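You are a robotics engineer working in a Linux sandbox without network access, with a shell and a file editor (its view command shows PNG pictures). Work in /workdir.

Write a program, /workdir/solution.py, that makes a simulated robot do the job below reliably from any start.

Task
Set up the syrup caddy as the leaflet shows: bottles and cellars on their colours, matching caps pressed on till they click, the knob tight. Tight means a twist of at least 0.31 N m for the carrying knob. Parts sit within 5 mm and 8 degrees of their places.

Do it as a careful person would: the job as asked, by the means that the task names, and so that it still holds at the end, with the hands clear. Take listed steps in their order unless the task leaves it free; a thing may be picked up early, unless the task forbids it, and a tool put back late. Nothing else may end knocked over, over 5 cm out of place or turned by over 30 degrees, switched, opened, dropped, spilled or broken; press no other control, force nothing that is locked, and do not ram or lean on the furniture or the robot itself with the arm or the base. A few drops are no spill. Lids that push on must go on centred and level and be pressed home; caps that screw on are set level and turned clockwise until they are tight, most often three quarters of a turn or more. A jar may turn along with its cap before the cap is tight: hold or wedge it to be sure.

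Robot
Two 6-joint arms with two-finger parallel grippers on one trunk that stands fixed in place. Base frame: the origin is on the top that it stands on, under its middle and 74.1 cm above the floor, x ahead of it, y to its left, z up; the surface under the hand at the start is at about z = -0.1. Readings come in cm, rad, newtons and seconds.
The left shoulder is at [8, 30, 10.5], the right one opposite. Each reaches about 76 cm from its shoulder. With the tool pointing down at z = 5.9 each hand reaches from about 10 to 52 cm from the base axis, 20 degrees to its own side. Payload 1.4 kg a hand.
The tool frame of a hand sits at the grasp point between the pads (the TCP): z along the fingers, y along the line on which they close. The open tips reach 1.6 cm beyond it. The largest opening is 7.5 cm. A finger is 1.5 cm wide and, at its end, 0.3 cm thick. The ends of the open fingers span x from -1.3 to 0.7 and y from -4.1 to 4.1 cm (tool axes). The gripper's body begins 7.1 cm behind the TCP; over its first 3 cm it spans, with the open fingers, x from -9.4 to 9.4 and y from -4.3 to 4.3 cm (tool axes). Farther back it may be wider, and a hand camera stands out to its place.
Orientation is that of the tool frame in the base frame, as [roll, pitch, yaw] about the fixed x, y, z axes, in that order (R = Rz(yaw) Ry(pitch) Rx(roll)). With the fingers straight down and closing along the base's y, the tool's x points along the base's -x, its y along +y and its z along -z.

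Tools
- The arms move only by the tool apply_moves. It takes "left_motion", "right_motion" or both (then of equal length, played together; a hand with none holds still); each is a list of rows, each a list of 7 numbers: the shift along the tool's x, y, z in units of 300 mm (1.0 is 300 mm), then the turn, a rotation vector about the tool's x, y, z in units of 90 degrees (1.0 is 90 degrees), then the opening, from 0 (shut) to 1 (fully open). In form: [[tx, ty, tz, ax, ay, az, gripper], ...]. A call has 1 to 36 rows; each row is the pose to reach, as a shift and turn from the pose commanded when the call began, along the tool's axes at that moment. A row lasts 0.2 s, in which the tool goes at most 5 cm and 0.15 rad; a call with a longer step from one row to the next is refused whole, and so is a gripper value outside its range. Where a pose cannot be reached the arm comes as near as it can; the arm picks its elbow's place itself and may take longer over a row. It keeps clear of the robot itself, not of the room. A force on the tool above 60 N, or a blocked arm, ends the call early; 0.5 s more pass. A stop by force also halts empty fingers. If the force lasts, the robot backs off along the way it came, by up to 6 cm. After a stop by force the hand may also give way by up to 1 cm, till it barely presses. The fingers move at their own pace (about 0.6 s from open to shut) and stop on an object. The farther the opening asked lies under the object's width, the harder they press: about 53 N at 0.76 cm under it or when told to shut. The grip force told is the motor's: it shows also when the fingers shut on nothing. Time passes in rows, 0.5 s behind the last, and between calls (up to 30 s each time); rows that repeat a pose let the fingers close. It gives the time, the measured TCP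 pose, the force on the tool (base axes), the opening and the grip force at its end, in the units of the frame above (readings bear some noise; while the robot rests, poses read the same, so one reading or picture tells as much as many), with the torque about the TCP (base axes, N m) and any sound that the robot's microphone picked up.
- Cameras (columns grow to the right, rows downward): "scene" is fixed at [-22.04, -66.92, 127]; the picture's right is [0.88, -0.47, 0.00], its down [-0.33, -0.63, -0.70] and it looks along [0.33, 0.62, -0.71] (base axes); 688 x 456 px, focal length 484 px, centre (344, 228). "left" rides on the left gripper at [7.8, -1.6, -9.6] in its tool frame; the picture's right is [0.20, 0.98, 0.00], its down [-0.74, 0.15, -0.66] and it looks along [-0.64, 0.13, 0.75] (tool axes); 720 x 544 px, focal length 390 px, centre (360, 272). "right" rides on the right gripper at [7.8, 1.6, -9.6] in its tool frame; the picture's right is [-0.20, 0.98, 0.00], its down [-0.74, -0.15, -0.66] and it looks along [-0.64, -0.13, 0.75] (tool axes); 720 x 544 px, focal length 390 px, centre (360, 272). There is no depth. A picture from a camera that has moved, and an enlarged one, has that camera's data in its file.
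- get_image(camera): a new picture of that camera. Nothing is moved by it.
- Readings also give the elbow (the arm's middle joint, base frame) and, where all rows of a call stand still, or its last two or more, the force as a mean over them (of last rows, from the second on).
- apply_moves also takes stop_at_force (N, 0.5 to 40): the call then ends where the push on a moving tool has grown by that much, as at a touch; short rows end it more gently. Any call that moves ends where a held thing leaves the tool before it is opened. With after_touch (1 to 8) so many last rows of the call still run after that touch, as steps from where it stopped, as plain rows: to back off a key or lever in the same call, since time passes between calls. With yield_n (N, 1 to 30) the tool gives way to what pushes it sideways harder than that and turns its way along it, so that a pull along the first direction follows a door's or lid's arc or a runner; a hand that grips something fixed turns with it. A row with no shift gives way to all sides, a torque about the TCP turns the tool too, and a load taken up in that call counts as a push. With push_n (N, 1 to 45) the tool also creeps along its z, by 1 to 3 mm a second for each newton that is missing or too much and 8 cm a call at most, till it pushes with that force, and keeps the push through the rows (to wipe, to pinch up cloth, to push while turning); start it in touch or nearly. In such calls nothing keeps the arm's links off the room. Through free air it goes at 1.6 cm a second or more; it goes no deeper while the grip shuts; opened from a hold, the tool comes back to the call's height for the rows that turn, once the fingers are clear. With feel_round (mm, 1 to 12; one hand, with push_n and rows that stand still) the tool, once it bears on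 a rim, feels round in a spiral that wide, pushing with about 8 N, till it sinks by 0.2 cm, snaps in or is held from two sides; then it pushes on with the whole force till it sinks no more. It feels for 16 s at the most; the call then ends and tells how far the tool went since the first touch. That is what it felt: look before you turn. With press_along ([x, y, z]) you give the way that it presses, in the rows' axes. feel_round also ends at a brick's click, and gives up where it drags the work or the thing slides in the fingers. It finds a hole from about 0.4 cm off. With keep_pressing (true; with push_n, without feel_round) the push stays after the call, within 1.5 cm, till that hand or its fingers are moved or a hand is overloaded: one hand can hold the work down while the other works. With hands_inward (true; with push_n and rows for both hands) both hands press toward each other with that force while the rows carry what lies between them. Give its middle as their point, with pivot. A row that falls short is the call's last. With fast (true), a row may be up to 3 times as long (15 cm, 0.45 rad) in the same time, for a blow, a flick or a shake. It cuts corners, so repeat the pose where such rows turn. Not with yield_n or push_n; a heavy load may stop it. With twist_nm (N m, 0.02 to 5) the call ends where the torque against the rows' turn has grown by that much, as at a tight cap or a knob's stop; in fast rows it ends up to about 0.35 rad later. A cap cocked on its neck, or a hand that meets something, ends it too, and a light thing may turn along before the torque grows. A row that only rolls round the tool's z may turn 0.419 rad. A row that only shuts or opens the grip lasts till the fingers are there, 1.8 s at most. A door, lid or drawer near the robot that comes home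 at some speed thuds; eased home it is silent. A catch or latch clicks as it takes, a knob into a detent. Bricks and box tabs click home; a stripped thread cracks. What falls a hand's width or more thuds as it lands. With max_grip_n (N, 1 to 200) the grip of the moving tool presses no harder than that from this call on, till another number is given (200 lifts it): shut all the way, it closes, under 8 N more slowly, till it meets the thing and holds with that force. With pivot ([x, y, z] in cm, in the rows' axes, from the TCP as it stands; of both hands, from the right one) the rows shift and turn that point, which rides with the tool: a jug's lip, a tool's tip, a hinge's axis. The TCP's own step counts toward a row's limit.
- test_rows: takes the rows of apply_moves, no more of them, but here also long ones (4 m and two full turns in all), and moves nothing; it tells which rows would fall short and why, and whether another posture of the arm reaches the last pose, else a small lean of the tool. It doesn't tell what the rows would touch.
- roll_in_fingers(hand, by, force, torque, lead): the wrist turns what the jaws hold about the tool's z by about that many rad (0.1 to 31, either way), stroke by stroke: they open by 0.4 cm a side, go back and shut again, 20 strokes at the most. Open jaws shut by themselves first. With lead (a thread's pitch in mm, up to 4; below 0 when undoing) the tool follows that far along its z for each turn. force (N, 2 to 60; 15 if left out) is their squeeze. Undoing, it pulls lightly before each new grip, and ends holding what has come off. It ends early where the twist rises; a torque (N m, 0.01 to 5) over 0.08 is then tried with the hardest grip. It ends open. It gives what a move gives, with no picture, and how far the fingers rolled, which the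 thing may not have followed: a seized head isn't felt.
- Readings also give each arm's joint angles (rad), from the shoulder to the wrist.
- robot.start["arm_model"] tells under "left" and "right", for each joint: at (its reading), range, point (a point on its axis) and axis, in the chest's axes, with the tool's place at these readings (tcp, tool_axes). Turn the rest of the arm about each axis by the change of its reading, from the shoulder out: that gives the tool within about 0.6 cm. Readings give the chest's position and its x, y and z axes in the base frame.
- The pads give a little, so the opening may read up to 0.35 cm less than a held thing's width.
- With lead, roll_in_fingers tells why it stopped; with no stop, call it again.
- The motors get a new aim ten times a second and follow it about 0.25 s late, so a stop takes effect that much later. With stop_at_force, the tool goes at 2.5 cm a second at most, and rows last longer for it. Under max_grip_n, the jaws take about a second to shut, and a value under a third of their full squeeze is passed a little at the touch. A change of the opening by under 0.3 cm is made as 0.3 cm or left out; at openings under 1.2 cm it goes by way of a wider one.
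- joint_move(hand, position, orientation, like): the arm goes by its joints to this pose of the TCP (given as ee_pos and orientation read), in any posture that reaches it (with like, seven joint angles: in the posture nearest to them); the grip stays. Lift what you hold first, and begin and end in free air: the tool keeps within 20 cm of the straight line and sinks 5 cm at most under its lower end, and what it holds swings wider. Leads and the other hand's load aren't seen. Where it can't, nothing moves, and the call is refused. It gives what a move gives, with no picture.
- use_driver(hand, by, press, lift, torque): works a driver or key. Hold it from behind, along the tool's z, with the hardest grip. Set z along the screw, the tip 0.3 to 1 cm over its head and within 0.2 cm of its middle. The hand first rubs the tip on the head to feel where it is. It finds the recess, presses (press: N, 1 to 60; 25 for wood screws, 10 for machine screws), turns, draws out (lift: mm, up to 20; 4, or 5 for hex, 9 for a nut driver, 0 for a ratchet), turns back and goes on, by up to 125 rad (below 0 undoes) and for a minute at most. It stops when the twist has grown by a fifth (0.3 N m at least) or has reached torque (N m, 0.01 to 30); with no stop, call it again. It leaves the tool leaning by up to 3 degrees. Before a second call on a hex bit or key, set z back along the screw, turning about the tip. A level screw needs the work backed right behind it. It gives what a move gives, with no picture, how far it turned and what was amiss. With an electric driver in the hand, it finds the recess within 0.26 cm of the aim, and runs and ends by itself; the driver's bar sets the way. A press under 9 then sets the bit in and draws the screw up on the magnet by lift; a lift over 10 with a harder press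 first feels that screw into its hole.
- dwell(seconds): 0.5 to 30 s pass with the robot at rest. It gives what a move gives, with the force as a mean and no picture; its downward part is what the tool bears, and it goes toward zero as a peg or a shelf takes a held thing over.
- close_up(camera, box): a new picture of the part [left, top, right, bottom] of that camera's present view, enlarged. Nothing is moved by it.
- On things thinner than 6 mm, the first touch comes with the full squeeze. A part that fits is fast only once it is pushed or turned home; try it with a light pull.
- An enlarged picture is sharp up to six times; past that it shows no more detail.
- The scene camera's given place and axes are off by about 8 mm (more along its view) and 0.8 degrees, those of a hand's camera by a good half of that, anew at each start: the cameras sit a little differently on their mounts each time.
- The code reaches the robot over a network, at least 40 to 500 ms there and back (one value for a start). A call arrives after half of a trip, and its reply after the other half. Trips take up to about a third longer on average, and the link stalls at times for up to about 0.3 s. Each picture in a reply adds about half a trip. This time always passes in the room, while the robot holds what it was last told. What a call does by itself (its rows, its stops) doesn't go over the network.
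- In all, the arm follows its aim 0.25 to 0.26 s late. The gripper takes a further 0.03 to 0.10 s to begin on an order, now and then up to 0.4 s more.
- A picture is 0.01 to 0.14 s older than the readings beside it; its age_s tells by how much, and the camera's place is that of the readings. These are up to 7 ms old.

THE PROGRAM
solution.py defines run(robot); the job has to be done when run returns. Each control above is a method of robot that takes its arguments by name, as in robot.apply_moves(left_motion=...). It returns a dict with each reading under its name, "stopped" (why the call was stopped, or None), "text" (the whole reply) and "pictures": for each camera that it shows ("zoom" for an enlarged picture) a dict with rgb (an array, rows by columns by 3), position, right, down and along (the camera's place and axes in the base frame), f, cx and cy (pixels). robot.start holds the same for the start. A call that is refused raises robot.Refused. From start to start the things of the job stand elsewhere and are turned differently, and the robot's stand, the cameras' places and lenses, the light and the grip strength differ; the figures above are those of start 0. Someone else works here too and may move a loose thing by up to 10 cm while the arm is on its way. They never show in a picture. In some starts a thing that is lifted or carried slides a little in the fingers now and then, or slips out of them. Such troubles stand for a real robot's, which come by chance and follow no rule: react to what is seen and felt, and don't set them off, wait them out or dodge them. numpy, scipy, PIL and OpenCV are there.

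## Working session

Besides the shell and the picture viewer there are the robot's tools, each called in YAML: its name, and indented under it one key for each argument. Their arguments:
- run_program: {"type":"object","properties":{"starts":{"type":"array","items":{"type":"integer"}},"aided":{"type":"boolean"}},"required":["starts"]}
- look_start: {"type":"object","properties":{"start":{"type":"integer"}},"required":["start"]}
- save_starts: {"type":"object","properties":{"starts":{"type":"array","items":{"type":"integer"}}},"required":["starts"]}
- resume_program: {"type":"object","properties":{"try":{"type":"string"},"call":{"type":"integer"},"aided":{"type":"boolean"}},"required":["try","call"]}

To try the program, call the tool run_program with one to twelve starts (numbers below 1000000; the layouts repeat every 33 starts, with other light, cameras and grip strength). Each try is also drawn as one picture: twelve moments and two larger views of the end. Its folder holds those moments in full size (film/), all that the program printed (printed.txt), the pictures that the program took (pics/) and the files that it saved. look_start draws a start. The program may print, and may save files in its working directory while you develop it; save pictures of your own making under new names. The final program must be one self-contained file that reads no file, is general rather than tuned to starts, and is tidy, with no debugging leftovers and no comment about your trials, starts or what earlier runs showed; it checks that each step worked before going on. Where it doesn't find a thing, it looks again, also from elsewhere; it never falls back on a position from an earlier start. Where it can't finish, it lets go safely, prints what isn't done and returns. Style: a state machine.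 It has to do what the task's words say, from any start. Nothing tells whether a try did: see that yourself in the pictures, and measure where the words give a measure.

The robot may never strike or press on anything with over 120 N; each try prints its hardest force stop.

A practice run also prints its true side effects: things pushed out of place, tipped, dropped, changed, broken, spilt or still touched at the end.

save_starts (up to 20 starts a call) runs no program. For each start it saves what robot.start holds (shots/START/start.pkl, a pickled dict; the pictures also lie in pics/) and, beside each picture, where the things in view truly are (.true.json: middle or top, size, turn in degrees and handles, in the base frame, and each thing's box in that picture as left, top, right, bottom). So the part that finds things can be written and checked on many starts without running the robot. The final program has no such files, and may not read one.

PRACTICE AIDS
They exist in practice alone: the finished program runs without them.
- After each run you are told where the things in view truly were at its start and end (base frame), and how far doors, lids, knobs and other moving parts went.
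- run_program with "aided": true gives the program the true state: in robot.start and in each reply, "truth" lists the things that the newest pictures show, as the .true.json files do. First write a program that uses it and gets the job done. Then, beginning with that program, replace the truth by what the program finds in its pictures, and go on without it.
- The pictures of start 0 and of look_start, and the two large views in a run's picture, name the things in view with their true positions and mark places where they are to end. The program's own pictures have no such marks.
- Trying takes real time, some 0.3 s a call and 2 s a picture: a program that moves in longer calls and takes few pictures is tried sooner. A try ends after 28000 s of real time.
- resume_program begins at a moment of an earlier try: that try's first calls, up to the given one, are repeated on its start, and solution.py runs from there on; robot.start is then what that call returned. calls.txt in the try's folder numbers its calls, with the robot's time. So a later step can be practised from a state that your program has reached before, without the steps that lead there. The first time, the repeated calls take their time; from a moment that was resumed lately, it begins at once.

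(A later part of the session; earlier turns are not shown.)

```bash
cd /workdir/dev; cat p6_plan.py
```

```text
from p5_arm import *  # DEV


# ---------------------------------------------------------------- planning

class Step:
    """One part of the leaflet: its seat in the frame of the part that takes it, and how it gets there."""

    def __init__(self, name, mate, seat, gates, play, grips, slide=0.0, finish=None):
        self.name, self.mate, self.seat = name, mate, shift(*seat)
        # The heights over the seat at which it meets its mate, and at which it has only so much play.
        self.mouth, self.gate, self.play = gates[0] - seat[2], gates[-1] - seat[2], play
        self.grips = grips      # height and width of each way to hold it, and the side if that matters
        self.slide = slide      # how far it may slide down the post by itself
        self.finish = finish    # how it is fastened on its seat: "screw" or "press"


POST = (POST_TOP, POST_SHOULDER)
SYRUPS = ("green", "blue", "red", "yellow")
STEPS = [
    Step("short spacer", "caddy", (0, 0, 0), POST, 0.06, [(1.6, 2.6), (2.1, 2.6)], slide=7.0),
    Step("guide plate", "caddy", (0, 0, SHORT_SPACER), POST, 0.04, [(2.0, 2.6)], slide=4.0),
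    *[Step(colour + " cellar", "guide plate", (*SPOTS[colour], -SHORT_SPACER), [PLATE_THICKNESS], 0.12,
           [(4.9, 3.0), (6.6, 2.7)]) for colour in ("black", "white")],
    Step("long spacer", "caddy", (0, 0, SHORT_SPACER + PLATE_HUB), POST, 0.06, [(4.5, 2.6)], slide=2.0),
    Step("knob", "caddy", (0, 0, KNOB_SEAT), [POST_TOP], 0.06, [(2.7, 3.6)], finish="screw"),
    *[Step(colour + " bottle", "guide plate", (*SPOTS[colour], -SHORT_SPACER), [PLATE_THICKNESS], 0.1,
           [(6.0, 4.6), (9.1, 2.9)]) for colour in SYRUPS],
    *[Step(colour + " cap", colour + " bottle", (0, 0, CAP_SEAT), [BOTTLE_HEIGHT], 0.08,
           [(1.2, 3.8), (1.6, 3.8)], finish="press") for colour in SYRUPS],
    Step("sign", "caddy", (0, SLOT_Y, 0), [SLOT_TOP], 0.08, [(6.2, 0.4, 0), (6.9, 0.4, 0), (6.2, 6.0, 90)]),
]

HOVER = 1.0         # how far over its first gate a part is lined up
SLACK = 1.5         # how much wider than a part the fingers open
STROKE = 60 * DEG   # how far the knob is turned with one grip
SIGN_LEAN = 7 * DEG


def grip_pose(height, yaw, tilt):
    """The tool in the frame of an upright thing that it holds at this height."""
    return shift(z=height) @ hand_turn(yaw, tilt) @ shift(*-PAD)


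class Grasp:
    """How an arm takes a part and sets it in: the tool's poses in the part's frame and in its seat's."""

    def __init__(self, score, arm=None, width=None, taking=None, setting=None, clear=None, slide=None):
        self.score, self.arm, self.width, self.taking, self.setting = score, arm, width, taking, setting
        self.clear = clear      # the rise that takes the open fingers clear of the part
        self.slide = slide      # the height over the seat at which the fingers have to let go
        self.relay = None       # where the part is to be set down on the way, for another grasp


class Planner:
    """Finds postures and paths that keep clear of the things, the other arm and what stands round them."""

    FAR = 4.0       # clearances beyond this are all alike
    STANDS = np.array([(0, 0, 2, 7), (6, 30, 2, 7), (6, -30, 2, 7), (6, 30, 10, 6), (6, -30, 10, 6)])

    def __init__(self, scene, arms, start):
        self.scene, self.arms = scene, arms
        self.random = np.random.default_rng(0)
        self.views = {arm: View(start["pictures"][arm.hand]) for arm in arms}
        # Until the table is surveyed the hands stay high and near: planes, with the allowed side positive.
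        self.walls = np.array([(0, 0, 1, -16.5), (-1, 0, 0, 42), (0, -1, 0, 46), (0, 1, 0, 48)], float)
        self.footprints = collections.defaultdict(list)     # where things have stood, by the rim of their tray
        self.trays, self.bare = [], []                      # the trays' outlines; spots where the table is bare

    def fence(self):
        """Keep to the room over the things: the leaflet stands behind them, and anything may lie beside them."""
        for thing in self.scene.resting():
            strayed = not thing.placed and thing.pose[2, 3] < TRAY_FLOOR / 2
            rim = None if thing.placed or strayed else thing.rim
            self.footprints[rim].extend(apply(thing.pose, thing.shape.corners)[:, :2])
            self.bare += [thing.pose[:2, 3]] * int(strayed)
        everything = np.vstack(list(self.footprints.values()))
        behind = [np.r_[-x, -y, 0.36, 2.5 - offset] / 1.06 for x, y, offset in ConvexHull(everything).equations if x > 0.8]
        self.walls = np.array(behind + [(0, -1, 0, max(46, everything[:, 1].max() + 14)),
                                        (0, 1, 0, max(48, 16 - everything[:, 1].min()))])
        self.trays = [(ConvexHull(points).equations, rim) for rim, points in self.footprints.items() if rim]

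    def off_trays(self, points):
        """How far the points lie outside the things of each tray."""
        return [(points[:, :2] @ edges[:, :2].T + edges[:, 2]).max(1) for edges, _ in self.trays]

    def ground(self, points):
        """How high the ground may be: a tray's floor among its things, its rim round them, cloths farther out."""
        heights = [np.interp(away, (0.1, 0.7, 5, 12), (TRAY_FLOOR, rim, rim, 5))
                   for away, (_, rim) in zip(self.off_trays(points), self.trays)]
        heights += [np.interp(np.linalg.norm(points[:, :2] - spot, axis=1), (4, 12), (0, 5)) for spot in self.bare]
        return np.min(heights, 0) if heights else 0.0

    def links(self, frames):
        """Spheres along the arm's links, the upper arm's first."""
        at = [frame[..., None, :3, 3] for frame in frames[:4]]
        return np.concatenate([at[k] + np.linspace(1 / n, 1, n)[:, None] * (at[k + 1] - at[k])
                               for k, n in enumerate((5, 6, 2))], -2)

    def hand(self, arm, opening):
        """Spheres (x, y, z, radius) that cover the hand with its motor and camera, in the tool frame."""
        camera = apply(arm.model.mount, (0, 0, -1.1))
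        skin = hand_shape(round(opening, 1)).skin()
        return np.vstack([np.linspace((-4.4, 0, -10, 2.9), (-4.4, 0, -17.5, 2.9), 4), np.r_[camera, 1.9],
                          np.linspace((-1.5, 0, -12, 1), np.r_[camera, 1], 6), np.c_[skin, np.zeros(len(skin))]])

    def spheres(self, arm, q):
        """A few large spheres round a whole arm."""
        frames = arm.model.frames(q)
        hand = np.array([(-4.4, 0, -7.5, 7.5), (-1, 0, -1.5, 5.5), (3, 0, -11, 3.5), (8.6, 0, -10.5, 3.7)])
        links = self.links(frames)
        return np.vstack([np.c_[links, np.full(len(links), 4.5)], np.c_[apply(frames[4], hand[:, :3]), hand[:, 3]]])

    def clearance(self, arm, q, opening=None, ignore=()):
        """The least gap round the arm at each of these joint angles; with an opening given, the hand is empty."""
        local = self.hand(arm, max(arm.width(), arm.opening) if opening is None else opening)
        if arm.load and opening is None:
            skin = apply(arm.load_pose, arm.load.shape.skin())
            local = np.vstack([local, np.c_[skin, np.zeros(len(skin))]])
        batches = np.array_split(np.reshape(q, (-1, 6)), np.size(q) // 900 + 1)
        return np.concatenate([self.gaps(arm, batch, local, ignore) for batch in batches]).reshape(np.shape(q)[:-1])

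    def gaps(self, arm, q, local, ignore):
        """The least gaps round the forearm and these spheres on the tool."""
        frames = arm.model.frames(q)
        points = np.concatenate([apply(frames[4], local[:, :3]), self.links(frames)[:, 5:]], 1)
        radii = np.r_[local[:, 3], np.full(8, 3.8)]
        gaps = np.minimum(((points @ self.walls[:, :3].T + self.walls[:, 3]).min(-1) - radii).min(1), self.FAR)
        low, high = (points - radii[:, None]).min(1) - self.FAR, (points + radii[:, None]).max(1) + self.FAR

        def narrow(lowest, highest, distance):
            poses = np.flatnonzero(((low < highest) & (high > lowest)).all(1))
            reach = (radii + self.FAR)[:, None]
            pose, point = np.nonzero(((points[poses] < highest + reach) & (points[poses] > lowest - reach)).all(-1))
            if len(pose):
                np.minimum.at(gaps, poses[pose], distance(points[poses[pose], point]) - radii[point])

        narrow(np.full(3, -99), np.array([99, 99, 3]), lambda p: p[:, 2] - self.ground(p) + 0.6)
        others = [self.spheres(other, other.aim) + (0, 0, 0, 2) for other in self.arms
                  if other is not arm and other not in ignore]
        for *centre, radius in np.vstack([self.STANDS] + others):
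            narrow(np.subtract(centre, radius), np.add(centre, radius),
                   lambda p: np.linalg.norm(p - centre, axis=1) - radius)
        for thing in self.scene.resting():
            if thing not in ignore:
                corners = apply(thing.pose, thing.shape.corners)
                narrow(corners.min(0), corners.max(0), lambda p: thing.shape.distance(apply(inverse(thing.pose), p)))
        for thing in self.scene.missing() + (self.scene.assembly() if self.scene.adrift else []):
            pose = thing.pose if thing.mark else thing.last_seen
            if pose is not None:
                radius, top = 10 + thing.shape.high[0], thing.shape.high[2] + (pose[2, 3] if thing.mark else 1.5)
                narrow(pose[:3, 3] - radius, pose[:3, 3] + radius + top * UP,
                       lambda p: np.maximum(np.linalg.norm(p[:, :2] - pose[:2, 3], axis=1) - radius, p[:, 2] - top))
        return gaps

    def route(self, arm, goal):
        """Joint angles from the arm's aim to the goal, and the clearance at each; None if there is no way."""
        nodes, checked = np.array([arm.aim, goal]), {}
        ends = self.clearance(arm, nodes)
        ends = np.minimum(0.8 * ends, ends - 0.1)

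        def free(path, gaps, berth):
            away = np.linalg.norm((path[:, None] - nodes[:2]) * JOINT_LEVERS, axis=-1)
            return (gaps >= np.minimum((ends + 0.02 * berth ** 2 * away).min(1), berth)).all()

        vias = np.vstack([arm.line(arm.model.tool(q), 0, 19)[4::4] for q in nodes])
        for count, berth in ((40, 2.0), (160, 2.0), (400, 1.7), (800, 1.4), (900, 1.0)):
            vias = np.clip(vias, arm.chain.low + 0.08, arm.chain.high - 0.08)
            nodes = np.vstack([nodes, vias[self.clearance(arm, vias) > berth]])
            lengths = np.linalg.norm((nodes[:, None] - nodes) * JOINT_LEVERS, axis=-1)
            costs = 3 + lengths + lengths ** 2 * len(nodes) / 2000   # among many nodes, short legs are the safer bet
            for leg, result in checked.items():
                costs[leg] *= free(*result, berth)
            while len(checked) < 15 + count / 3:
                before = dijkstra(costs, indices=0, return_predecessors=True)[1]
                order = [1]
                while before[order[0]] >= 0:
                    order.insert(0, before[order[0]])
                legs = list(zip(order, order[1:]))
                if not legs:
                    break
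                leg = max(set(legs) - set(checked), key=lambda leg: lengths[leg], default=None)
                if leg is None:
                    return [np.concatenate(part) for part in zip(*[checked[leg] for leg in legs])]
                path = np.linspace(*nodes[list(leg)], int(lengths[leg] / 1.5) + 2)[1:]
                checked[leg] = path, self.clearance(arm, path)
                costs[leg] *= free(*checked[leg], berth)
            postures = arm.aim + self.random.uniform(-0.5, 1.5, (count, 1)).clip(0, 1) * (goal - arm.aim)
            nudges = shift(*self.random.normal((0, 0, 6), 6, (count, 3)).T * self.random.uniform(0.3, 1.3, count))
            vias = arm.chain.solve(nudges @ arm.chain.forward(postures)) + self.random.normal(0, 0.04, (count, 6))
        return None

    def try_travel(self, arm, goal):
        route = self.route(arm, goal)
        if route:
            arm.move(route[0], np.clip(1.3 * ndimage.minimum_filter1d(route[1], 3), 1.0, 4.0))
        return bool(route)

    def travel(self, arm, goal):
        if not self.try_travel(arm, goal):
            raise Trouble("there is no free way for the %s arm" % arm.hand)

    def park(self, arm):
        """Draw the arm back and swing it out of the other one's way."""
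        outward = np.sign(arm.chain.foot[1]) * np.linspace(80, -20, 11) * DEG
        poses = shift(*arm.chain.foot) @ turn(2, outward) @ shift(19, 0, 23) @ hand_turn(0, 25 * DEG)
        postures = arm.chain.solve(poses)
        posture = postures[np.minimum(self.clearance(arm, postures), 2.5).argmax()]
        if np.abs(posture - arm.aim).max() > 0.01:
            self.travel(arm, posture)

    def sight(self, arm, cameras, points, distance):
        """How well each camera pose shows each point, as far as the hand leaves the view free."""
        view, local = self.views[arm], apply(inverse(cameras), points)
        free = view.free((hand_shape(round(arm.width(), 1)), inverse(arm.model.eye()), 0.4))
        uv = np.clip(view.project(local), 0, view.size - 1).astype(int)
        shown = free[uv[..., 1], uv[..., 0]] * view.inside(uv, 15)
        away = np.linalg.norm(local, axis=-1)
        steep = (cameras[:, None, 2, 3] - points[:, 2]) / away
        return shown * np.minimum(distance / away, 1) ** 2 * np.clip(steep / 0.7, 0, 1) ** 2

    def look(self, arm, points, weights, distance, earlier=()):
        """Take a shot of as much of the points as can be, from another side than the earlier shots."""
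        postures = self.random.uniform((-1.9, -1.2, 0.5, 0.6, -1.0, -1.9), (1.9, 1.0, 2.6, 1.45, 1.0, 1.9), (90000, 6))
        tools = arm.chain.forward(postures + arm.model.errors[:6])
        within = ((tools[:, :, 3] @ self.walls.T).min(1) > 3.5) & (np.abs(tools[:, 2, 3] - 19) < 11)
        postures, cameras = postures[within], tools[within] @ arm.model.mount
        merit = 1 - 0.0012 * np.linalg.norm((postures - arm.aim) * JOINT_LEVERS, axis=1)
        for shot in earlier:
            apart = (cameras - shot.camera()) ** 2
            merit *= 1 - 0.35 * (np.exp(-apart[:, :, 3].sum(1) / 200) + np.exp(-apart[:, :, :3].sum((1, 2)) / 2))
        some = points[self.random.choice(len(points), 24, p=weights / weights.sum())]
        order = np.argsort(-merit * self.sight(arm, cameras, some, distance).sum(1))[:300]
        order = order[(self.clearance(arm, postures[order]) > 2.2) & (arm.model.room(postures[order]) > 0.03)][:25]
        cameras = arm.model.tool(postures[order]) @ arm.model.eye()
        scores = [merit[k] * (sight * self.scene.unhidden(camera[:3, 3], points)) @ weights
                  for k, camera, sight in zip(order, cameras, self.sight(arm, cameras, points, distance))]
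        for k in np.argsort(scores)[::-1][:3]:
            if scores[k] > 0 and self.try_travel(arm, postures[order[k]]):
                return arm.shoot()
        raise Trouble("the %s hand's camera cannot get a view" % arm.hand)

    def rate(self, arm, poses, heights, opening, thing):
        """How well the open hand can stand at each height over each pose."""
        q = arm.model.joints_for(shift(z=heights) @ poses[..., None, :, :])
        room = arm.model.room(q)
        gaps, usable = np.full(room.shape, -9.0), room.min(-1) > 0.02
        if usable.any():
            gaps[usable] = self.clearance(arm, q[usable], opening, [thing, *self.arms])
        return (np.interp(gaps, (-9, 0.2, 0.3, 0.7, 1.5), (-99, -10, -2, -0.4, 0)) + 3 * np.minimum(room - 0.12, 0)
                - 0.3 * np.abs(q[..., 4]) - 0.04 * np.abs(q[..., 5]))

    def screened(self, arm, poses, point):
        """How much the things on the caddy stand between the hand's camera, at each pose, and a point."""
        cameras = apply(poses, arm.model.mount[:3, 3])[..., None, :]
        sight = point + np.linspace(0.15, 0.8, 8)[:, None] * (cameras - point)
        gaps = [thing.shape.distance(apply(inverse(thing.pose), sight)) for thing in self.scene.assembly()]
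        return np.interp(np.min(gaps, (0, -1)), (0, 1.5), (0.8, 0))

    def grasp(self, step, thing, seat):
        """The best way to take a thing and set it on this seat."""
        best = Grasp(-99)
        tilts = np.arange(-40, 54, 4) * DEG
        awkward = np.interp(tilts / DEG, (-40, -12, -4, 10, 52), (3.0, 1.5, 0.25, 0.0, 0.75))
        symmetry = 2 * np.pi if thing.placed else thing.shape.symmetry
        for (rank, (height, width, *side)), arm in itertools.product(enumerate(step.grips), self.arms):
            if best.score > -0.5 * rank:
                break
            yaws = (side[0] + np.array([0, 180]) if side else np.arange(0, 360, 7.5)) * DEG
            grips = grip_pose(height, yaws, tilts[:, None])
            clear = thing.shape.high[2] - height + 2.0
            heights = np.linspace(0, step.mouth + HOVER, int(step.mouth / 1.5) + 3)
            taking = self.rate(arm, thing.pose @ grips, np.linspace(0, clear, 4), width + SLACK, thing).min(-1)
            if taking.max() < max(best.score, -9):
                continue
            setting = self.rate(arm, seat @ grips, heights, width + SLACK, thing)
            setting = np.minimum.accumulate(setting[..., ::-1], -1)[..., ::-1] - 0.08 * heights
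            setting = setting[..., heights <= step.slide]
            slides, setting = heights[setting.argmax(-1)], setting.max(-1)
            if step.finish == "screw":
                setting = np.min([np.roll(setting, k, 1) for k in range(round(STROKE / yaws[1]) + 1)], 0)
            if step.seat[:2, 3].any() and not thing.placed:
                lined_up = shift(z=heights[-1]) @ seat
                setting -= self.screened(arm, lined_up @ grips, apply(lined_up, thing.shape.middle))
            scores = taking[:, :, None] + setting[:, None, :] - awkward[:, None, None] - 0.5 * rank
            if symmetry:
                scores -= 99 * (np.abs(wrap(yaws[:, None] - yaws, symmetry)) > 0.01)
            t, a, b = np.unravel_index(scores.argmax(), scores.shape)
            if scores[t, a, b] > best.score:
                best = Grasp(scores[t, a, b], arm, width, grips[t, a], grips[t, b], clear, slides[t, b])
                best.note = '%s rank %d score %.2f tilt %d take %.2f set %.2f slide %.1f' % (arm.hand, rank, best.score, round(tilts[t] / DEG), taking[t, a], setting[t, b], slides[t, b])  # DEV
        return best

    def free_spots(self):
        """Places on the bare table in front of the caddy, well away from the trays."""
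        x, y = self.scene.caddy.pose[:2, 3]
        points = np.array(list(itertools.product(np.arange(20, max(x, 21), 3), y + np.arange(-4, 5, 4), [0.5])))
        gaps = np.min([thing.shape.distance(apply(inverse(thing.pose), points)) for thing in self.scene.resting()]
                      + [away - 4 for away in self.off_trays(points)], 0)
        return [shift(*points[k, :2]) for k in np.argsort(np.abs(gaps - 7))[:3] if gaps[k] > 4]

    def plan(self, step, thing):
        """The grasp for a step; where no good one leads straight to the seat, a part that stands goes by a relay."""
        seat = thing.pose if thing.placed else self.scene.things[step.mate].pose @ step.seat
        best, mark = self.grasp(step, thing, seat), thing.mark
        if best.score < -3 and not thing.placed and not thing.shape.symmetry:
            leg = Step(step.name, None, (0, 0, 0), [1.0], 0.0, step.grips)
            for spot in self.free_spots():
                self.bare.append(spot[:2, 3])
                first = self.grasp(leg, thing, spot)
                thing.rests_at(spot, 0.1, 1)
                first.score = min(first.score, self.grasp(step, thing, seat).score) - 1.5
                first.relay, thing.mark = spot, mark
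                best = max(best, first, key=lambda grasp: grasp.score)
        if best.score < -7:
            raise Trouble("no hand can take the %s to its place" % thing.name)
        return best
```

```bash
cd /workdir/dev; cat p7_job.py
```

```text
from p6_plan import *  # DEV


# ----------------------------------------------------------------- the job

class Job:
    """A state machine: each state is a method that returns the next state."""

    GRIP, HARDEST = 30.0, 200.0     # limits of the grip, N
    PATIENCE = 9                    # setbacks that one part may cause
    TABLE = np.array([(x, y, 4.5) for x in np.arange(10, 60, 3) for y in np.arange(-60, 57, 3)])

    def __init__(self, robot):
        self.robot, self.scene = robot, Scene(robot.start)
        self.arms = [Arm(robot, hand, self.scene.calibration.models[hand]) for hand in HANDS]
        self.planner = Planner(self.scene, self.arms, robot.start)
        self.calibrated = []                    # the arms whose errors are known
        self.shots = []                         # shots of the table that have yet to be searched
        self.step, self.grasp = None, None
        self.spot = None                        # where the part in hand can be set down
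        self.target = None                      # the tool's pose with that part seated
        self.idle_twists = [0.08]               # what the twist reads while the knob turns freely
        self.setbacks = collections.Counter()

    def work(self, state):
        while state:
            checkpoint(self, state.__name__)  # DEV
            if STOP in (state.__name__, self.step and self.step.name): return  # DEV
            try:
                state = state()
            except (Trouble, self.robot.Refused) as trouble:
                print("%s: %s" % (state.__name__, trouble))
                trace("TROUBLE", state.__name__, trouble, self.step and true_of(self.step.name))  # DEV
                self.setbacks[self.step] += 1
                state = self.recover if self.setbacks[self.step] < self.PATIENCE + 3 else self.report

    @property
    def thing(self):
        return self.scene.things[self.step.name]

    @property
    def arm(self):
        return self.grasp.arm

    def seat(self, step):
        return self.scene.things[step.mate].pose @ step.seat

    def undone(self):
        things = self.scene.things
        return [step for step in STEPS if not things[step.name].placed or step.finish and not things[step.name].fastened]

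    def take_turn(self, arm):
        """Give the room to this arm."""
        for other in self.arms:
            if other is not arm:
                self.planner.park(other)
        return arm

    # ----- finding things

    def begin(self):
        """Raise the hands over all that stands on the table, and draw them back."""
        for arm in self.arms:
            raised = shift(*arm.chain.foot) @ turn(2, arm.aim[0]) @ shift(25, 0, 23) @ hand_turn(0, 25 * DEG)
            posture = arm.chain.solve(raised)
            arm.move([posture, posture * (0, 1, 1, 1, 1, 1)], 4.0)
            arm.restate_aim()
            self.planner.park(arm)
        return self.calibrate

    def scan(self, arm, centre, width, shots):
        """One more shot of the table round a point, of the part that the shots have shown least."""
        weights = np.exp(-0.5 * (((self.TABLE[:, :2] - centre) / width) ** 2).sum(1))
        for shot in shots:
            weights *= 1 - 0.6 * self.planner.sight(arm, shot.camera()[None], self.TABLE, 27)[0]
        wanted = weights > 0.02 * weights.max()
        return self.planner.look(arm, self.TABLE[wanted], weights[wanted], 27, shots[-3:])

    def view(self, arm, things, distance, earlier):
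        """A shot of these things, from another side than the earlier shots."""
        points = np.vstack([apply(thing.pose, np.vstack(thing.shape.edges)[::3, :3]) for thing in things])
        return self.planner.look(arm, points, np.ones(len(points)), distance, earlier)

    def calibrate(self):
        """An arm finds the caddy's base and views it from several sides, which shows the arm's errors."""
        caddy, arm = self.scene.caddy, self.take_turn(self.arms[len(self.calibrated)])
        shots, sighted = [], 0
        while sighted < 5:
            if len(shots) > 14:
                raise Trouble("the caddy's base was not found")
            if caddy.mark and (sighted == len(shots) or len(shots) % 2):
                shots.append(self.view(arm, [caddy], 26, shots))
            else:
                shots.append(self.scan(arm, caddy.pose[:2, 3] if caddy.mark else (30, 0), (8, 11), shots))
            sighted += self.scene.sight_caddy(shots[-1])
        tray = []
        for _ in range(5):
            tray.append(self.scan(arm, caddy.pose[:2, 3] + (7, 25 * np.sign(arm.chain.foot[1])), (10, 8), tray))
        self.shots += shots + tray
        self.calibrated.append(arm)
        return self.survey if self.calibrated == self.arms else self.calibrate

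    def look_round(self, centre, width):
        """Three more shots round a point, by the nearest empty hand."""
        arm = min(self.arms, key=lambda arm: np.linalg.norm(arm.chain.foot[:2] - centre) + 30 * bool(arm.load))
        self.take_turn(arm)
        for _ in range(3):
            self.shots.append(self.scan(arm, centre, width, self.shots))
            self.scene.observe(self.shots[-1])

    def haunt(self, thing):
        """Where to look for a thing: where it was last, or else among the others of its tray."""
        if thing.last_seen is not None:
            return tuple(thing.last_seen[:2, 3])
        company = [other for other in self.scene.resting() if other.rim == thing.rim] or [self.scene.caddy]
        return tuple(np.mean([other.pose[:2, 3] for other in company], 0))

    def survey(self):
        """Search the shots for all that is not known; look again, and farther afield, for the rest."""
        scene = self.scene
        for shot in self.shots:
            if not shot.sightings:
                scene.observe(shot)
        for width in (6, 9, 13, 20, None):
            if self.shots and scene.adrift:
                scene.find_assembly(self.shots)
            if self.shots:
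                scene.search_table(scene.missing(), self.shots)
            centres = {self.haunt(thing) for thing in scene.missing()}
            centres |= {tuple(scene.caddy.pose[:2, 3])} if scene.adrift else set()
            if not centres or width is None:
                break
            for centre in centres:
                self.look_round(centre, width)
        self.shots = []
        for thing in scene.things.values():  # DEV
            if thing.last_seen is not None or not self.step: trace("  at", thing.name, thing.mark and np.r_[thing.pose[:3, 3], yaw_of(thing.pose) / DEG], true_of(thing.name))  # DEV
        self.planner.fence()
        if scene.adrift:
            raise Trouble("the caddy was not found again")
        return self.line_up if self.grasp and self.arm.load else self.next_step

    # ----- moving a part to its seat

    def next_step(self):
        self.step, self.grasp = next(iter(self.undone()), None), None
        return self.pick if self.step else self.finish

    def holds(self):
        return -0.4 < self.arm.width() - self.grasp.width < 0.25 and self.arm.width() > 0.12

    def pick(self):
        """Look at the part from above, take it and lift it."""
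        thing = self.thing
        if not thing.mark:
            raise Trouble("the %s was not found" % thing.name)
        grasp = self.grasp = self.planner.plan(self.step, thing)
        trace("grasp", grasp.note, grasp.relay is not None and grasp.relay[:2, 3])  # DEV
        arm = self.take_turn(grasp.arm)
        arm.opening = grasp.width + SLACK
        T = thing.pose @ grasp.taking
        heights = np.linspace(max(grasp.clear, 13 - T[2, 3]), grasp.clear, 8)
        postures = arm.model.joints_for(shift(z=heights) @ T)
        k = np.argmax(np.r_[arm.model.room(postures[:-1]) > 0.03, True])
        self.planner.travel(arm, postures[k])
        shot = arm.shoot()
        fits = self.scene.observe(shot)
        trace("hover", heights[k], thing in fits and (fits[thing].seen, float(fits[thing].quality)), small_vector(shot.slip))  # DEV
        if not self.scene.review(fits, thing):
            raise Trouble("things are not where they were")
        pose = shot.correction() @ thing.pose
        T = pose @ grasp.taking
        arm.move(arm.line(T, heights[k], 0), 1.5)
        arm.settle(T, PAD, 0.2, 2)
        arm.news = ""
        arm.shut(self.GRIP)
        trace("gripped", arm.width(), grasp.width, arm.reply[arm.hand + "_grasp_force"], arm.miss(T, PAD))  # DEV
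        if not self.holds():
            thing.lose(pose)
            raise Trouble("the fingers did not get the %s" % thing.name)
        if thing.placed:
            self.target = shift(z=self.seat(self.step)[2, 3] - thing.pose[2, 3]) @ T
            return self.fastening()
        thing.mark, thing.held = None, True
        arm.load, arm.load_pose = thing, inverse(arm.tool()) @ pose
        self.spot = pose if grasp.relay is None else grasp.relay @ grasp.setting @ inverse(grasp.taking)
        arm.rise(11, 2.0)
        return self.line_up if grasp.relay is None else self.set_down

    def aim_at_seat(self):
        """Look at the part in the fingers and at its seat; gives the tool's pose with the part seated."""
        arm, thing = self.arm, self.thing
        shot = arm.shoot()
        fit = self.scene.find_load(shot, thing, arm.load_pose)
        if not self.holds() or fit and fit.quality < 0.4:
            raise Trouble("the %s does not sit in the fingers as it should" % thing.name)
        if fit:
            arm.load_pose = arm.model.eye() @ fit.pose
        in_view = inverse(arm.model.eye()) @ arm.load_pose
        if not self.scene.review(self.scene.follow(shot, [(thing.shape, in_view, 0.1)])):
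            raise Trouble("the caddy is not where it was")
        arm.load_pose = arm.model.eye() @ in_view
        return shot.correction() @ self.seated_tool()

    def seated_tool(self):
        return self.seat(self.step) @ self.grasp.setting @ inverse(self.grasp.taking) @ inverse(self.arm.load_pose)

    def line_up(self):
        """Carry the part over its seat and bring it in line by sight."""
        arm, hover = self.arm, shift(z=self.step.mouth + HOVER)
        self.take_turn(arm)
        self.planner.travel(arm, arm.model.joints_for(hover @ self.seated_tool()))
        self.target = self.aim_at_seat()
        arm.settle(hover @ self.target, arm.load_pose[:3, 3], 0.1, 2)
        self.target = self.aim_at_seat()
        return self.insert

    def dab(self, seated, point):
        """Dab the part down lightly, along a spiral if need be, till this point of it has passed the gate.

        Gives the shift on the level at which it did, and by how much the joints trail their aim there."""
        arm, step = self.arm, self.step
        for k in range(8 + 6 * min(self.setbacks[step], 3)):
            aside = shift(*0.8 * step.play * np.sqrt(k) * np.array([np.cos(2.4 * k), np.sin(2.4 * k)]))
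            T = aside @ seated
            arm.settle(shift(z=step.gate + 0.35) @ T, point, step.play / 2, 3)
            before = arm.miss(seated, point)  # DEV
            lag = arm.lag()
            arm.move(arm.line(T, step.gate + 0.35, step.gate - 0.6) + lag, 0.25)
            trace("peck", k, aside[:2, 3], before - UP * step.gate, arm.miss(seated, point) - UP * step.gate, arm.force())  # DEV
            if arm.miss(T, point)[2] < step.gate - 0.3:
                return aside, lag
        raise Trouble("the %s does not go in" % step.name)

    def corner_first(self):
        """Put one corner of the sign into the slot, slide it to the slot's end and stand the sign upright there."""
        arm, step = self.arm, self.step

        def leaning(side, lean, inward):
            corner = self.target @ arm.load_pose @ shift(x=side * self.thing.shape.high[0])
            return corner @ shift(x=-side * inward) @ turn(1, side * lean) @ inverse(corner) @ self.target

        def ease(side):
            q = arm.line(leaning(side, SIGN_LEAN, 0.0), step.gate + 1, step.gate - 0.6)
            return min(self.planner.clearance(arm, q, self.grasp.width).min(), 20 * arm.model.room(q).min())

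        side = max((-1, 1), key=ease)
        trace("corner", side, ease(1), ease(-1))  # DEV
        aside, lag = self.dab(leaning(side, SIGN_LEAN, 0.5), apply(arm.load_pose, (side * self.thing.shape.high[0], 0, 0)))
        poses = leaning(side, SIGN_LEAN * np.array([1, 0.5, 0, 0]), np.array([-0.45, -0.45, -0.45, 0]))
        arm.move(arm.model.joints_for(shift(z=step.gate - 0.6) @ aside @ poses) + lag, 0.4)
        trace("stood", arm.miss(self.target, arm.load_pose[:3, 3]) - UP * step.gate, arm.force())  # DEV
        return aside, lag

    def insert(self):
        """Get the part through its gate and lower it."""
        arm, step, foot = self.arm, self.step, self.arm.load_pose[:3, 3]
        aside, lag = self.corner_first() if step.name == "sign" else self.dab(self.target, foot)
        self.target = aside @ self.target
        arm.move(arm.line(self.target, step.gate - 0.6, self.grasp.slide) + lag, 0.8)
        trace("down", self.grasp.slide, arm.miss(self.target, foot), arm.force())  # DEV
        height = max(arm.miss(self.target, foot)[2], 0.0)
        if height > self.grasp.slide + 0.6 and not step.finish:
            raise Trouble("the %s jams on its way in" % step.name)
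        self.thing.rests_at(shift(z=height * bool(step.finish)) @ self.seat(step), 0.1, 1.5, (0.1, 0.7))
        self.thing.placed, self.thing.fastened, arm.load = True, False, None
        return self.fastening()

    def fastening(self):
        return {"screw": self.screw, "press": self.press, None: self.release}[self.step.finish]

    def arc(self, start, end, height):
        """The joint angles that turn the knob clockwise between two angles, so far over its seat."""
        axis = shift(*apply(self.target, PAD))
        turns = turn(2, -np.linspace(start, end, 9))
        return self.arm.model.joints_for(shift(z=height) @ axis @ turns @ inverse(axis) @ self.target)

    def slacken(self, height):
        """Stop twisting and pressing the knob; gives the angle that the hand has got to."""
        angle = -yaw_of(self.arm.tool() @ inverse(self.target))
        self.arm.move(self.arc(angle, angle, height), 1.0)
        return angle

    def regrip(self, angle, height):
        """Let go of the knob, turn the hand back from this angle and take hold again with the hardest grip."""
        self.arm.open(self.grasp.width + SLACK)
        self.arm.move(self.arc(angle, 0, height), 4.0)
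        self.arm.shut(self.HARDEST)
        if not self.holds():
            raise Trouble("the fingers did not get the knob")

    def twist(self):
        """The twist on the knob, without what the joints' friction adds to it."""
        return self.arm.twist() - np.median(self.idle_twists)

    def screw(self):
        """Run the knob down its thread, stroke by stroke, and feel for the moment when it bears on the spacer."""
        arm, knob, seat = self.arm, self.thing, self.seat(self.step)
        height = knob.pose[2, 3] - seat[2, 3]
        arm.shut(self.HARDEST)
        for _ in range(48):
            angles = np.linspace(0, STROKE, 2 if height > 0.22 else 5)
            for start, end in zip(angles, angles[1:]):
                arm.move(arm.pressing(self.arc(start, end, height), 2.0), 3.5)
                trace("stroke", self.twist() < 0.17, height, arm.miss(self.target, PAD), arm.twist(), arm.force(), arm.width())  # DEV
                if self.twist() > 0.17:
                    self.regrip(self.slacken(height), height)
                    return self.tighten
                self.idle_twists.append(arm.twist())
            height = max(height - THREAD_PITCH * STROKE / (2 * np.pi), 0.0)
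            knob.rests_at(shift(z=height) @ seat, 0.1, 1.5, (0.1, 0.7))
            self.regrip(STROKE, height)
        raise Trouble("the knob does not get tight")

    def tighten(self):
        """Turn the knob on in small steps, pressing the caddy onto the table, till the twist is well over the mark."""
        arm, twists, best = self.arm, [0.0], 0.0
        height = self.thing.pose[2, 3] - self.seat(self.step)[2, 3]
        push = (9.0, 18.0, 3.0)[self.setbacks[self.step] % 3]
        angles = np.linspace(0, STROKE, 21)
        for start, end in zip(angles, angles[1:]):
            arm.move(arm.pressing(self.arc(start, end, height), push), 0.5)
            twists.append(self.twist())
            trace("tighten", end / DEG, twists[-1], arm.miss(self.target, PAD), arm.force(), arm.lag()[3:] / DEG, arm.width())  # DEV
            best = max(best, np.mean(twists[-2:]))
            if best > TIGHT + 0.19 or len(twists) > 7 and sum(twists[-3:]) < sum(twists[-6:-3]) + 0.15:
                break
        angle = self.slacken(height)
        if best < 0.12:
            self.regrip(angle, height)
            return self.screw
        if best < TIGHT + 0.07:
            raise Trouble("the knob took only %.2f N m" % best)
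        print("The knob is tight: %.2f N m." % best)
        self.thing.fastened = True
        return self.release

    def bear_down(self, T):
        """Press straight down at this pose, harder and harder; True once the cap has clicked."""
        arm, posture = self.arm, self.arm.model.joints_for(T)
        for force in (12, 20, 27, 34, 42, 49):
            arm.move(arm.pressing([posture], force), 0.5)
            trace("press", force, arm.miss(T, PAD), small_vector(arm.tool() @ inverse(T))[3:] / DEG, arm.force(), arm.width())  # DEV
            clicked = "snap" in arm.news or "click" in arm.news
            if clicked:
                break
        arm.move([posture], 1.0)
        return clicked

    def press(self):
        """Press the cap home as it is held or, if the pads slide, with the fingertips on its top."""
        arm, cap = self.arm, self.thing
        arm.shut(self.HARDEST)
        cap.fastened = self.bear_down(self.target)
        if not cap.fastened:
            on_top = shift(z=1.75 - apply(self.grasp.taking, PAD)[2]) @ self.target @ shift(z=PAD[2] - FINGER[0][0])
            arm.open(self.grasp.width + SLACK)
            arm.move(arm.line(on_top, 0.8, 0.8), 1.0)
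            arm.open(2.2)
            arm.settle(shift(z=0.3) @ on_top, PAD, 0.1, 2)
            cap.fastened = cap.placed = self.bear_down(on_top)
            arm.rise(0.8)
        if not cap.fastened:
            raise Trouble("the %s did not click" % cap.name)
        cap.rests_at(self.seat(self.step), 0.1, 1.5, (0.1, 0.7))
        return self.release

    def let_go(self):
        arm = self.arm
        arm.open(self.grasp.width + SLACK)
        over_post = np.linalg.norm((arm.tool() - self.scene.caddy.pose)[:2, 3]) < 2.5
        arm.rise(max(self.grasp.clear, POST_TOP + 4.5 - arm.tool()[2, 3] if over_post else 0))

    def release(self):
        self.let_go()
        self.scene.unsettle(*((0.3, 5.0) if self.step.finish == "screw" else (0.1, 1.0)))
        return self.check

    def check(self):
        """See that the part sits on its seat, from another side if need be."""
        thing, shots = self.thing, [self.arm.shoot()]
        while True:
            fits = self.scene.follow(shots[-1])
            offset = inverse(self.seat(self.step)) @ thing.pose
            trace("check", thing in fits and (fits[thing].seen, float(fits[thing].quality)), offset[:3, 3], lean_of(offset) / DEG, true_of(thing.name), true_of("caddy"))  # DEV
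            if not self.scene.review(fits):
                raise Trouble("the caddy is not where it was")
            if thing in fits and fits[thing].quality > Scene.GOOD:
                if np.linalg.norm(offset[:3, 3]) < 0.45 and lean_of(offset) < 7 * DEG:
                    return self.next_step
            if len(shots) == 4:
                thing.lose(thing.pose)
                raise Trouble("the %s is not on its seat" % thing.name)
            shots.append(self.view(self.arm, [thing], 16, shots))

    # ----- setbacks and the end

    def set_down(self):
        """Stand the part in the fingers on a free spot."""
        arm, thing = self.take_turn(self.arm), self.thing
        T = self.spot @ inverse(arm.load_pose)
        self.planner.travel(arm, arm.line(T, 3, 0)[0])
        arm.move(arm.line(T, 3, -0.2), 0.6)
        thing.rests_at(self.spot, 0.3, 3, (0.15, 1.0))
        self.let_go()
        return self.next_step if self.setbacks[self.step] < self.PATIENCE else self.finish

    def recover(self):
        """Get the hand clear, see whether it still holds its part, and go on from there."""
        weary = self.setbacks[self.step] >= self.PATIENCE
        if self.grasp:
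            arm = self.arm
            if arm.load and ("left the tool" in arm.news or not self.holds()):
                arm.load.lose(arm.tool() @ arm.load_pose)
                arm.load = None
            if arm.load:
                foot = (arm.tool() @ arm.load_pose)[2, 3]
                arm.rise(max(self.seat(self.step)[2, 3] + self.step.mouth + 2 * HOVER - foot, 1.0))
                if weary or self.setbacks[self.step] % 3 == 0:
                    return self.set_down
            else:
                self.let_go()
                self.grasp = None
        if weary:
            return self.finish
        return self.survey if self.calibrated == self.arms else self.calibrate

    def finish(self):
        """Take the hands away."""
        self.grasp = None
        for arm in self.arms:
            self.planner.park(arm)
        return self.report

    def report(self):
        for step in self.undone():
            state = "is not fastened" if self.scene.things[step.name].placed else "is not in its place"
            print("Not done: the %s %s." % (step.name, state))
        if not self.undone():
            print("The caddy is set up.")


def run(robot):
    job = Job(robot)
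    job.work(job.begin)
```

```bash
cd /workdir/dev; cat build.py devtools.py ed.py mock.py t4.py summ.py tr.sh; cat /tmp/o/c.py; ls /tmp/o
```

```text
"""build.py [final | dev [resume RUN CALL] [extra.py]]"""
import sys,glob,re,base64,zlib,os
os.chdir(os.path.dirname(os.path.abspath(__file__)))
args=sys.argv[1:]; final=args[:1]==['final']
out=[]
for f in sorted(glob.glob('p[0-9]_*.py')):
    lines=[l for l in open(f).read().split('\n') if not re.match(r'from p\d_\w+ import',l)]
    if final: lines=[l for l in lines if not l.rstrip().endswith('# DEV')]
    out.append('\n'.join(lines).strip('\n'))
src='\n\n\n'.join(out)+'\n'
if not final:
    src+='\n'+open('devtools.py').read()+'\nCKPT=None\n'
    if 'resume' in args:
        k=args.index('resume'); a,_,b=args[k+1].partition(':'); run=glob.glob('../runs/%03d_start%s'%(int(a),b or '*'))[0]
        src+='CKPT=%r\n'%base64.b64encode(zlib.compress(open('%s/ckpt_%04d.pkl'%(run,int(args[k+2])),'rb').read()))
        print('try',os.path.basename(run),'call',args[k+2])
    src+='''
STOP=%r
def experiment(job,label): job.work(getattr(job,label))
def run(robot):
    robot=Counting(robot)
    if CKPT: job,label=restore(zlib.decompress(base64.b64decode(CKPT)),robot,globals())
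    else:
        pickle.dump({k:v for k,v in robot.start.items()},open('start.pkl','wb')); job,label=Job(robot),'begin'
    try: experiment(job,label)
    except Exception:
        import traceback; trace(traceback.format_exc()); raise
'''%next((a[5:] for a in args if a.startswith('stop=')),'-')
    for a in args:
        if a.endswith('.py'): src+=open(a).read()
compile(src,'solution.py','exec')
open('../solution.py','w').write(src); print(len(src.split('\n')),'lines')
# development aids (not part of the final program)
import pickle, time as _time, builtins, io, base64, zlib, copy, sys, os
import numpy as np, cv2
np.set_printoptions(precision=2, suppress=True, linewidth=220)
_LOG=[]; _T0=_time.time(); _STATE={'t':0,'calls':0,'n':0,'truth':{},'file':None,'live':False}
def _fmt(a):
    if isinstance(a,(float,np.floating)): return '%.2f'%a
    return str(a)
def trace(*a):
    line='[%d|%.0f|%.0f] '%(_STATE['calls'],_STATE['t'],_time.process_time())+' '.join(map(_fmt,a))
    if _STATE['live']:
        with open('trace.txt','a') as f: f.write(line+'\n')
    else: print(line)
def heard(arm):
    r=arm.reply; _STATE['t']=r['t']
    extra=[l for l in r['text'].split('\n') if l.strip() and not l.startswith(('left_','right_','chest','t:','stops so far','left joints allow','right joints allow'))]
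    if extra: trace('   heard',extra)
def keep(arm,picture):
    _STATE['n']+=1
    d=dict(hand=arm.hand,aim=arm.aim,width=arm.width(),pic=dict(picture,rgb=cv2.imencode('.png',picture['rgb'])[1]),truth=copy.deepcopy(_STATE['truth']),
           load=arm.load and arm.load.name,load_pose=arm.load_pose,errors=arm.model.errors.copy(),mount=arm.model.mount)
    pickle.dump(d,open('shot_%03d.pkl'%_STATE['n'],'wb')); trace('shot',_STATE['n'],arm.hand)
NAMES={'caddy':'syrup caddy base','yellow bottle':'maple syrup bottle','red bottle':'cherry syrup bottle','blue bottle':'blueberry syrup bottle','green bottle':'apple syrup bottle',
 'white cellar':'small salt cellar','black cellar':'small pepper cellar','guide plate':'guide plate','short spacer':'short spacer','long spacer':'long spacer','sign':'hotcake sign','knob':'carrying knob',
 **{c+' cap':c+' pour cap' for c in('yellow','red','blue','green')}}
def true_of(name):
    t=_STATE['truth'].get(NAMES[name])
    if not t: return None
    p=np.array(t['centre'][:2]+[t['foot_top_z'][0]],float)
    if name=='caddy':
        a=np.radians(t['yaw']); p[:2]-=0.8*np.array([-np.sin(a),np.cos(a)])
    return np.r_[p,t['yaw'],t['tilt']]
class Counting:
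    def __init__(self,robot):
        self._r=robot; self.start=robot.start; self.Refused=robot.Refused; _STATE['live']=True; self._note(robot.start)
    def _note(self,r):
        for t in r.get('truth') or []:
            if 'size' in t: _STATE['truth'][t['name']]=t
    def __getattr__(self,name):
        if name.startswith('_'): raise AttributeError(name)
        def call(**kw):
            _STATE['calls']+=1; r=getattr(self._r,name)(**kw); self._note(r); return r
        return call
class _Pickler(pickle.Pickler):
    def persistent_id(self,o):
        if isinstance(o,Counting): return ('robot',)
        if isinstance(o,type) and _G.get(o.__name__) is o and o.__module__==_G['Job'].__module__: return ('class',o.__name__)
        if type(o).__name__=='View': return ('view',o.f,tuple(o.centre))
        if type(o).__name__=='Step': return ('step',o.name)
        if type(o).__name__=='Shape': return ('shape',self.shapes[id(o)])
def checkpoint(job,label):
    b=io.BytesIO(); p=_Pickler(b); p.shapes={id(t.shape):n for n,t in job.scene.things.items()}
    for arm in job.arms: arm.reply={k:v for k,v in arm.reply.items() if k!='pictures'}
    if label=='next_step':
        for s in job.scene.calibration.shots: s.view=None
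    p.dump((job,label,dict(_STATE))); open('ckpt_%04d.pkl'%_STATE['calls'],'wb').write(b.getvalue()); trace('=====',label,job.step and job.step.name)
    if label in('survey','report'):
        import resource; trace('memory',resource.getrusage(0).ru_maxrss/1024)
def restore(data,robot,g):
    class R: start=None
    shapes={t.name:t.shape for t in g['make_things']()}
    class U(pickle.Unpickler):
        def persistent_load(self,i):
            if i[0]=='robot': return robot
            if i[0]=='class': return g[i[1]]
            if i[0]=='view': return g['View'](dict(rgb=np.zeros((544,720,3),np.uint8),f=i[1],cx=i[2][0]+.5,cy=i[2][1]+.5))
            if i[0]=='step': return next(s for s in g['STEPS'] if s.name==i[1])
            return shapes[i[1]]
    job,label,state=U(io.BytesIO(data)).load(); state.pop('live'); _STATE.update(state)
    return job,label
_G=globals()
for _n in('trace','heard','keep','true_of','checkpoint'): setattr(builtins,_n,globals()[_n])
import os
def sub(p,*pairs):
    p=os.path.join('/workdir/dev',p); s=open(p).read()
    for a,b in zip(pairs[::2],pairs[1::2]):
        assert s.count(a)==1,(s.count(a),a)
        s=s.replace(a,b)
    open(p,'w').write(s)
def between(p,a,b,new):
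    p=os.path.join('/workdir/dev',p); s=open(p).read(); i=s.index(a); j=s.index(b,i) if b else len(s)
    open(p,'w').write(s[:i]+new+s[j:])
"""Offline helpers: a kinematic stand-in for the robot, and loading of saved shots."""
import devtools,builtins,pickle,glob,time
builtins.STOP='-'
from p7_job import *
import p7_job
from common import *
from devtools import NAMES
builtins.checkpoint=lambda job,label: None
class Mock:
    class Refused(Exception): pass
    def __init__(s,n):
        s.start=start(n); s.cmd={h:read_pose(s.start,h) for h in HANDS}; s.r={k:v for k,v in s.start.items() if k!='pictures'}; s.r['text']=''; s.rows=0; s.calls=0
        s.mount={h:inverse(s.cmd[h])@camera_pose(s.start['pictures'][h]) for h in HANDS}; s.held={h:0 for h in HANDS}
    def reply(s):
        for h in HANDS:
            s.r[h+'_ee_pos']=s.cmd[h][:3,3].tolist(); s.r[h+'_orientation']=Rotation.from_matrix(s.cmd[h][:3,:3]).as_euler('xyz').tolist()
        s.calls+=1; s.r['t']=s.rows*.2+s.calls*.65; return dict(s.r)
    def apply_moves(s,**kw):
        for h in HANDS:
            if h+'_motion' in kw:
                R=np.array(kw[h+'_motion']); assert 1<=len(R)<=36; T=s.cmd[h]@from_vector(R[:,:6]*Arm.ROW_UNITS); A=np.concatenate([s.cmd[h][None],T]); D=to_vector(inverse(A[:-1])@A[1:])
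                assert np.linalg.norm(D[:,:3],axis=1).max()<5 and np.linalg.norm(D[:,3:],axis=1).max()<.15,(np.linalg.norm(D[:,3:],axis=1).max())
                s.cmd[h]=T[-1]; s.rows+=len(R); s.r[h+'_gripper_width']=max(R[-1,6]*7.5,s.held[h])
        return s.reply()
    def joint_move(s,hand,position,orientation,like): 
        s.cmd[hand]=read_pose({hand+'_ee_pos':position,hand+'_orientation':orientation},hand); return s.reply()
    def get_image(s,camera):
        C=s.cmd[camera]@s.mount[camera]
        return {'pictures':{camera:dict(s.start['pictures'][camera],position=C[:3,3],right=C[:3,0],down=C[:3,1],along=C[:3,2])}}
def oracle(job,n):
    devtools._STATE['truth']=truth(n)
    for name,t in job.scene.things.items():
        p=true_of(name)
        if p is not None: t.rests_at(shift(p[0],p[1],t.rest)@turn(2,p[3]*DEG),.1,1)
def rundir(run):
    a,_,b=str(run).partition(':'); return glob.glob('/workdir/runs/%03d_start%s'%(int(a),b or '*'))[0]
def load_job(run,call):
    return devtools.restore(open('%s/ckpt_%04d.pkl'%(rundir(run),call),'rb').read(),None,vars(p7_job))
def load_raw(run,n):
    d=pickle.load(open('%s/shot_%03d.pkl'%(rundir(run),n),'rb')); d['pic']['rgb']=cv2.imdecode(d['pic']['rgb'],1); return d
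def load_shot(run,n,scene):
    d=load_raw(run,n); s=Shot(d['pic'],scene.calibration.models[d['hand']],d['aim'],d['width']); s.raw=d; devtools._STATE['truth']=d['truth']; return s
def draw(shot,items,scale=2,blockers=None):
    im=cv2.resize(shot.view.rgb[...,::-1].copy(),None,fx=scale,fy=scale,interpolation=cv2.INTER_CUBIC)
    for shape,pose,col,bl in items:
        rows=shot.view.outline(shape,pose,bl)
        for u in (shot.view.project(apply(pose,rows[:,:3]))+.5)*scale-.5: cv2.circle(im,tuple(np.round(u*16).astype(int)),18,col,-1,cv2.LINE_AA,4)
    return im
def draw_scene(shot,scene,scale=2,extra=()):
    U=inverse(shot.camera()@shot.slip)
    return draw(shot,[(t.shape,U@t.pose,(255,0,255),scene.blockers(shot,t,[(e[0],e[1],0) for e in extra])) for t in scene.resting()]+[(e[0],e[1],(0,255,255),[shot.own_hand()]) for e in extra],scale)
from mock import *
import sys
builtins.trace=lambda *a: None
for n in map(int,sys.argv[1:]):
    r=Mock(n); j=Job(r); j.begin(); oracle(j,n); P=j.planner; P.fence(); out=[]; t0=time.time(); tr=0
    for st in STEPS:
        t=j.scene.things[st.name]; seat=j.scene.things[st.mate].pose@st.seat; tag=''.join(w[:2] for w in st.name.split())
        while t.mark:
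            try: g=P.plan(st,t)
            except Trouble: out.append(tag+':NONE'); break
            a=g.arm; w=g.note.split(); s='%s:%s%s%s/%.1f'%(tag,a.hand[0].upper(),"'"*int(w[2]),w[6],-g.score)+('s%.0f'%g.slide if g.slide else '')+('RELAY' if g.relay is not None else '')
            t1=time.time()
            try:
                P.park([b for b in j.arms if b is not a][0]); a.opening=g.width+SLACK; r.r[a.hand+'_gripper_width']=a.opening; a.reply=r.reply()
                T=t.pose@g.taking; P.travel(a,a.line(T,g.clear,0)[0]); a.move(a.line(T,g.clear,0),1); r.held[a.hand]=g.width; a.shut(20); a.load,a.load_pose,t.mark,t.held=t,inverse(g.taking),None,True
                a.rise(11); T=(seat if g.relay is None else g.relay)@g.setting; L=a.line(T,st.mouth+HOVER,g.slide); P.travel(a,L[0]); a.move(L,1)
                r.held[a.hand]=0; a.open(g.width+SLACK); a.rise(max(g.clear,st.mouth-g.slide if st.slide else 0))
            except Trouble as e: s+='!!%s'%(a.load is not None); a.load=None; r.held[a.hand]=0; a.rise(10)
            tr+=time.time()-t1
            if g.score<-1.3 or '!!' in s: out.append(s)
            if g.relay is None: break
            t.rests_at(g.relay,.1,1)
        t.rests_at(seat,.1,1); t.placed=True
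    print(n,'%.0fs/%.0fs'%(time.time()-t0,tr),' '.join(out),flush=True)
"""summ.py RUN : per-start digest of a batch"""
import sys,glob,re
for d in sorted(glob.glob('/workdir/runs/%03d_start*'%int(sys.argv[1])),key=lambda d:int(d.split('start')[-1])):
    L=[re.sub(r'  +',' ',l.rstrip()).replace('np.float64','').replace('array','') for l in open(d+'/trace.txt')]
    step=None; pecks={}; press={}; tight=[]; out=[]
    for l in L:
        m=re.search(r'===== (\w+) (.*)',l)
        if m: step=''.join(w[:2] for w in m.group(2).split())
        if '] peck' in l: pecks[step]=pecks.get(step,0)+1
        if '] press' in l: press.setdefault(step,[]).append(l.split()[2])
        if '] tighten' in l: tight.append(l.split()[3][1:] if l.split()[3][0]=='0' else '-')
        if 'TROUBLE' in l or 'Error' in l or ('heard' in l and 'snap' not in l): out.append('    '+step+' '+l[:190])
    print(d.split('/')[-1],L[-1].split()[0],'pecks',{k:v for k,v in pecks.items() if v>1},'press',[v[-1]+'*'*(len(v)>5) for v in press.values()],'tight',' '.join(tight[-16:]))
    n=int(sys.argv[2]) if len(sys.argv)>2 else 6
    for l in out[:n]: print(l)
    if len(out)>n: print('    ... %d more'%(len(out)-n))
#!/bin/bash
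# tr.sh RUN START [from-pattern] : filtered trace
f=$(ls /workdir/runs/$(printf %03d $1)_start$2/trace.txt)
sed -n "/${3:-.}/,\$p" $f | grep -v -e '\] shot' -e settle -e 'stroke True' -e '===== \(next\|release\|insert\|check\|line\|press\)' -e 'review \[\]' | sed 's/np.float64//g; s/array//g; s/  */ /g; s/\([0-9]\.[0-9][0-9]\)[0-9]*/\1/g' | cut -c1-${W:-200}
import sys; sys.path.insert(0,'/workdir/dev')
from mock import *
import re
out,aims,js=pickle.load(open('/workdir/runs/022_start1/tests.pkl','rb'))
job=Job(Mock(1)); pl=job.planner; arms={a.hand:a for a in job.arms}
ok={h:[] for h in HANDS}; edge=[]
for hand,path,a,fine,b in out:
    m=re.search(r'\(row (\d+): ([^;]*); short by ([\d.]+) cm and ([\d.]+)',a)
    if not m: ok[hand]+=list(path[8::3]); continue
    k=int(m.group(1))-1; ok[hand]+=list(path[:max(k-2,0)][::-2])
    if b:
        m2=re.search(r'\(row (\d+): ([^;]*); short by ([\d.]+) cm and ([\d.]+)',b)
        if m2: edge.append((hand,fine[int(m2.group(1))-1],m2.group(2),float(m2.group(3)),float(m2.group(4))))
    else: edge.append((hand,path[k],m.group(2),float(m.group(3)),float(m.group(4))))
def pts(hand,q):
    arm=arms[hand]; fr=arm.chain.frames(q); local=pl.hand(arm,7.5)
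    return np.concatenate([apply(fr[4],local[:,:3]),pl.links(fr)],-2),np.r_[local[:,3],np.full(13,3.8)],local
a.py
a.txt
b.py
b.txt
c.py
d.py
e.py
f.py
g.py
h.py
shot_001.pkl
shot_002.pkl
shot_003.pkl
shot_004.pkl
shot_005.pkl
shot_006.pkl
```

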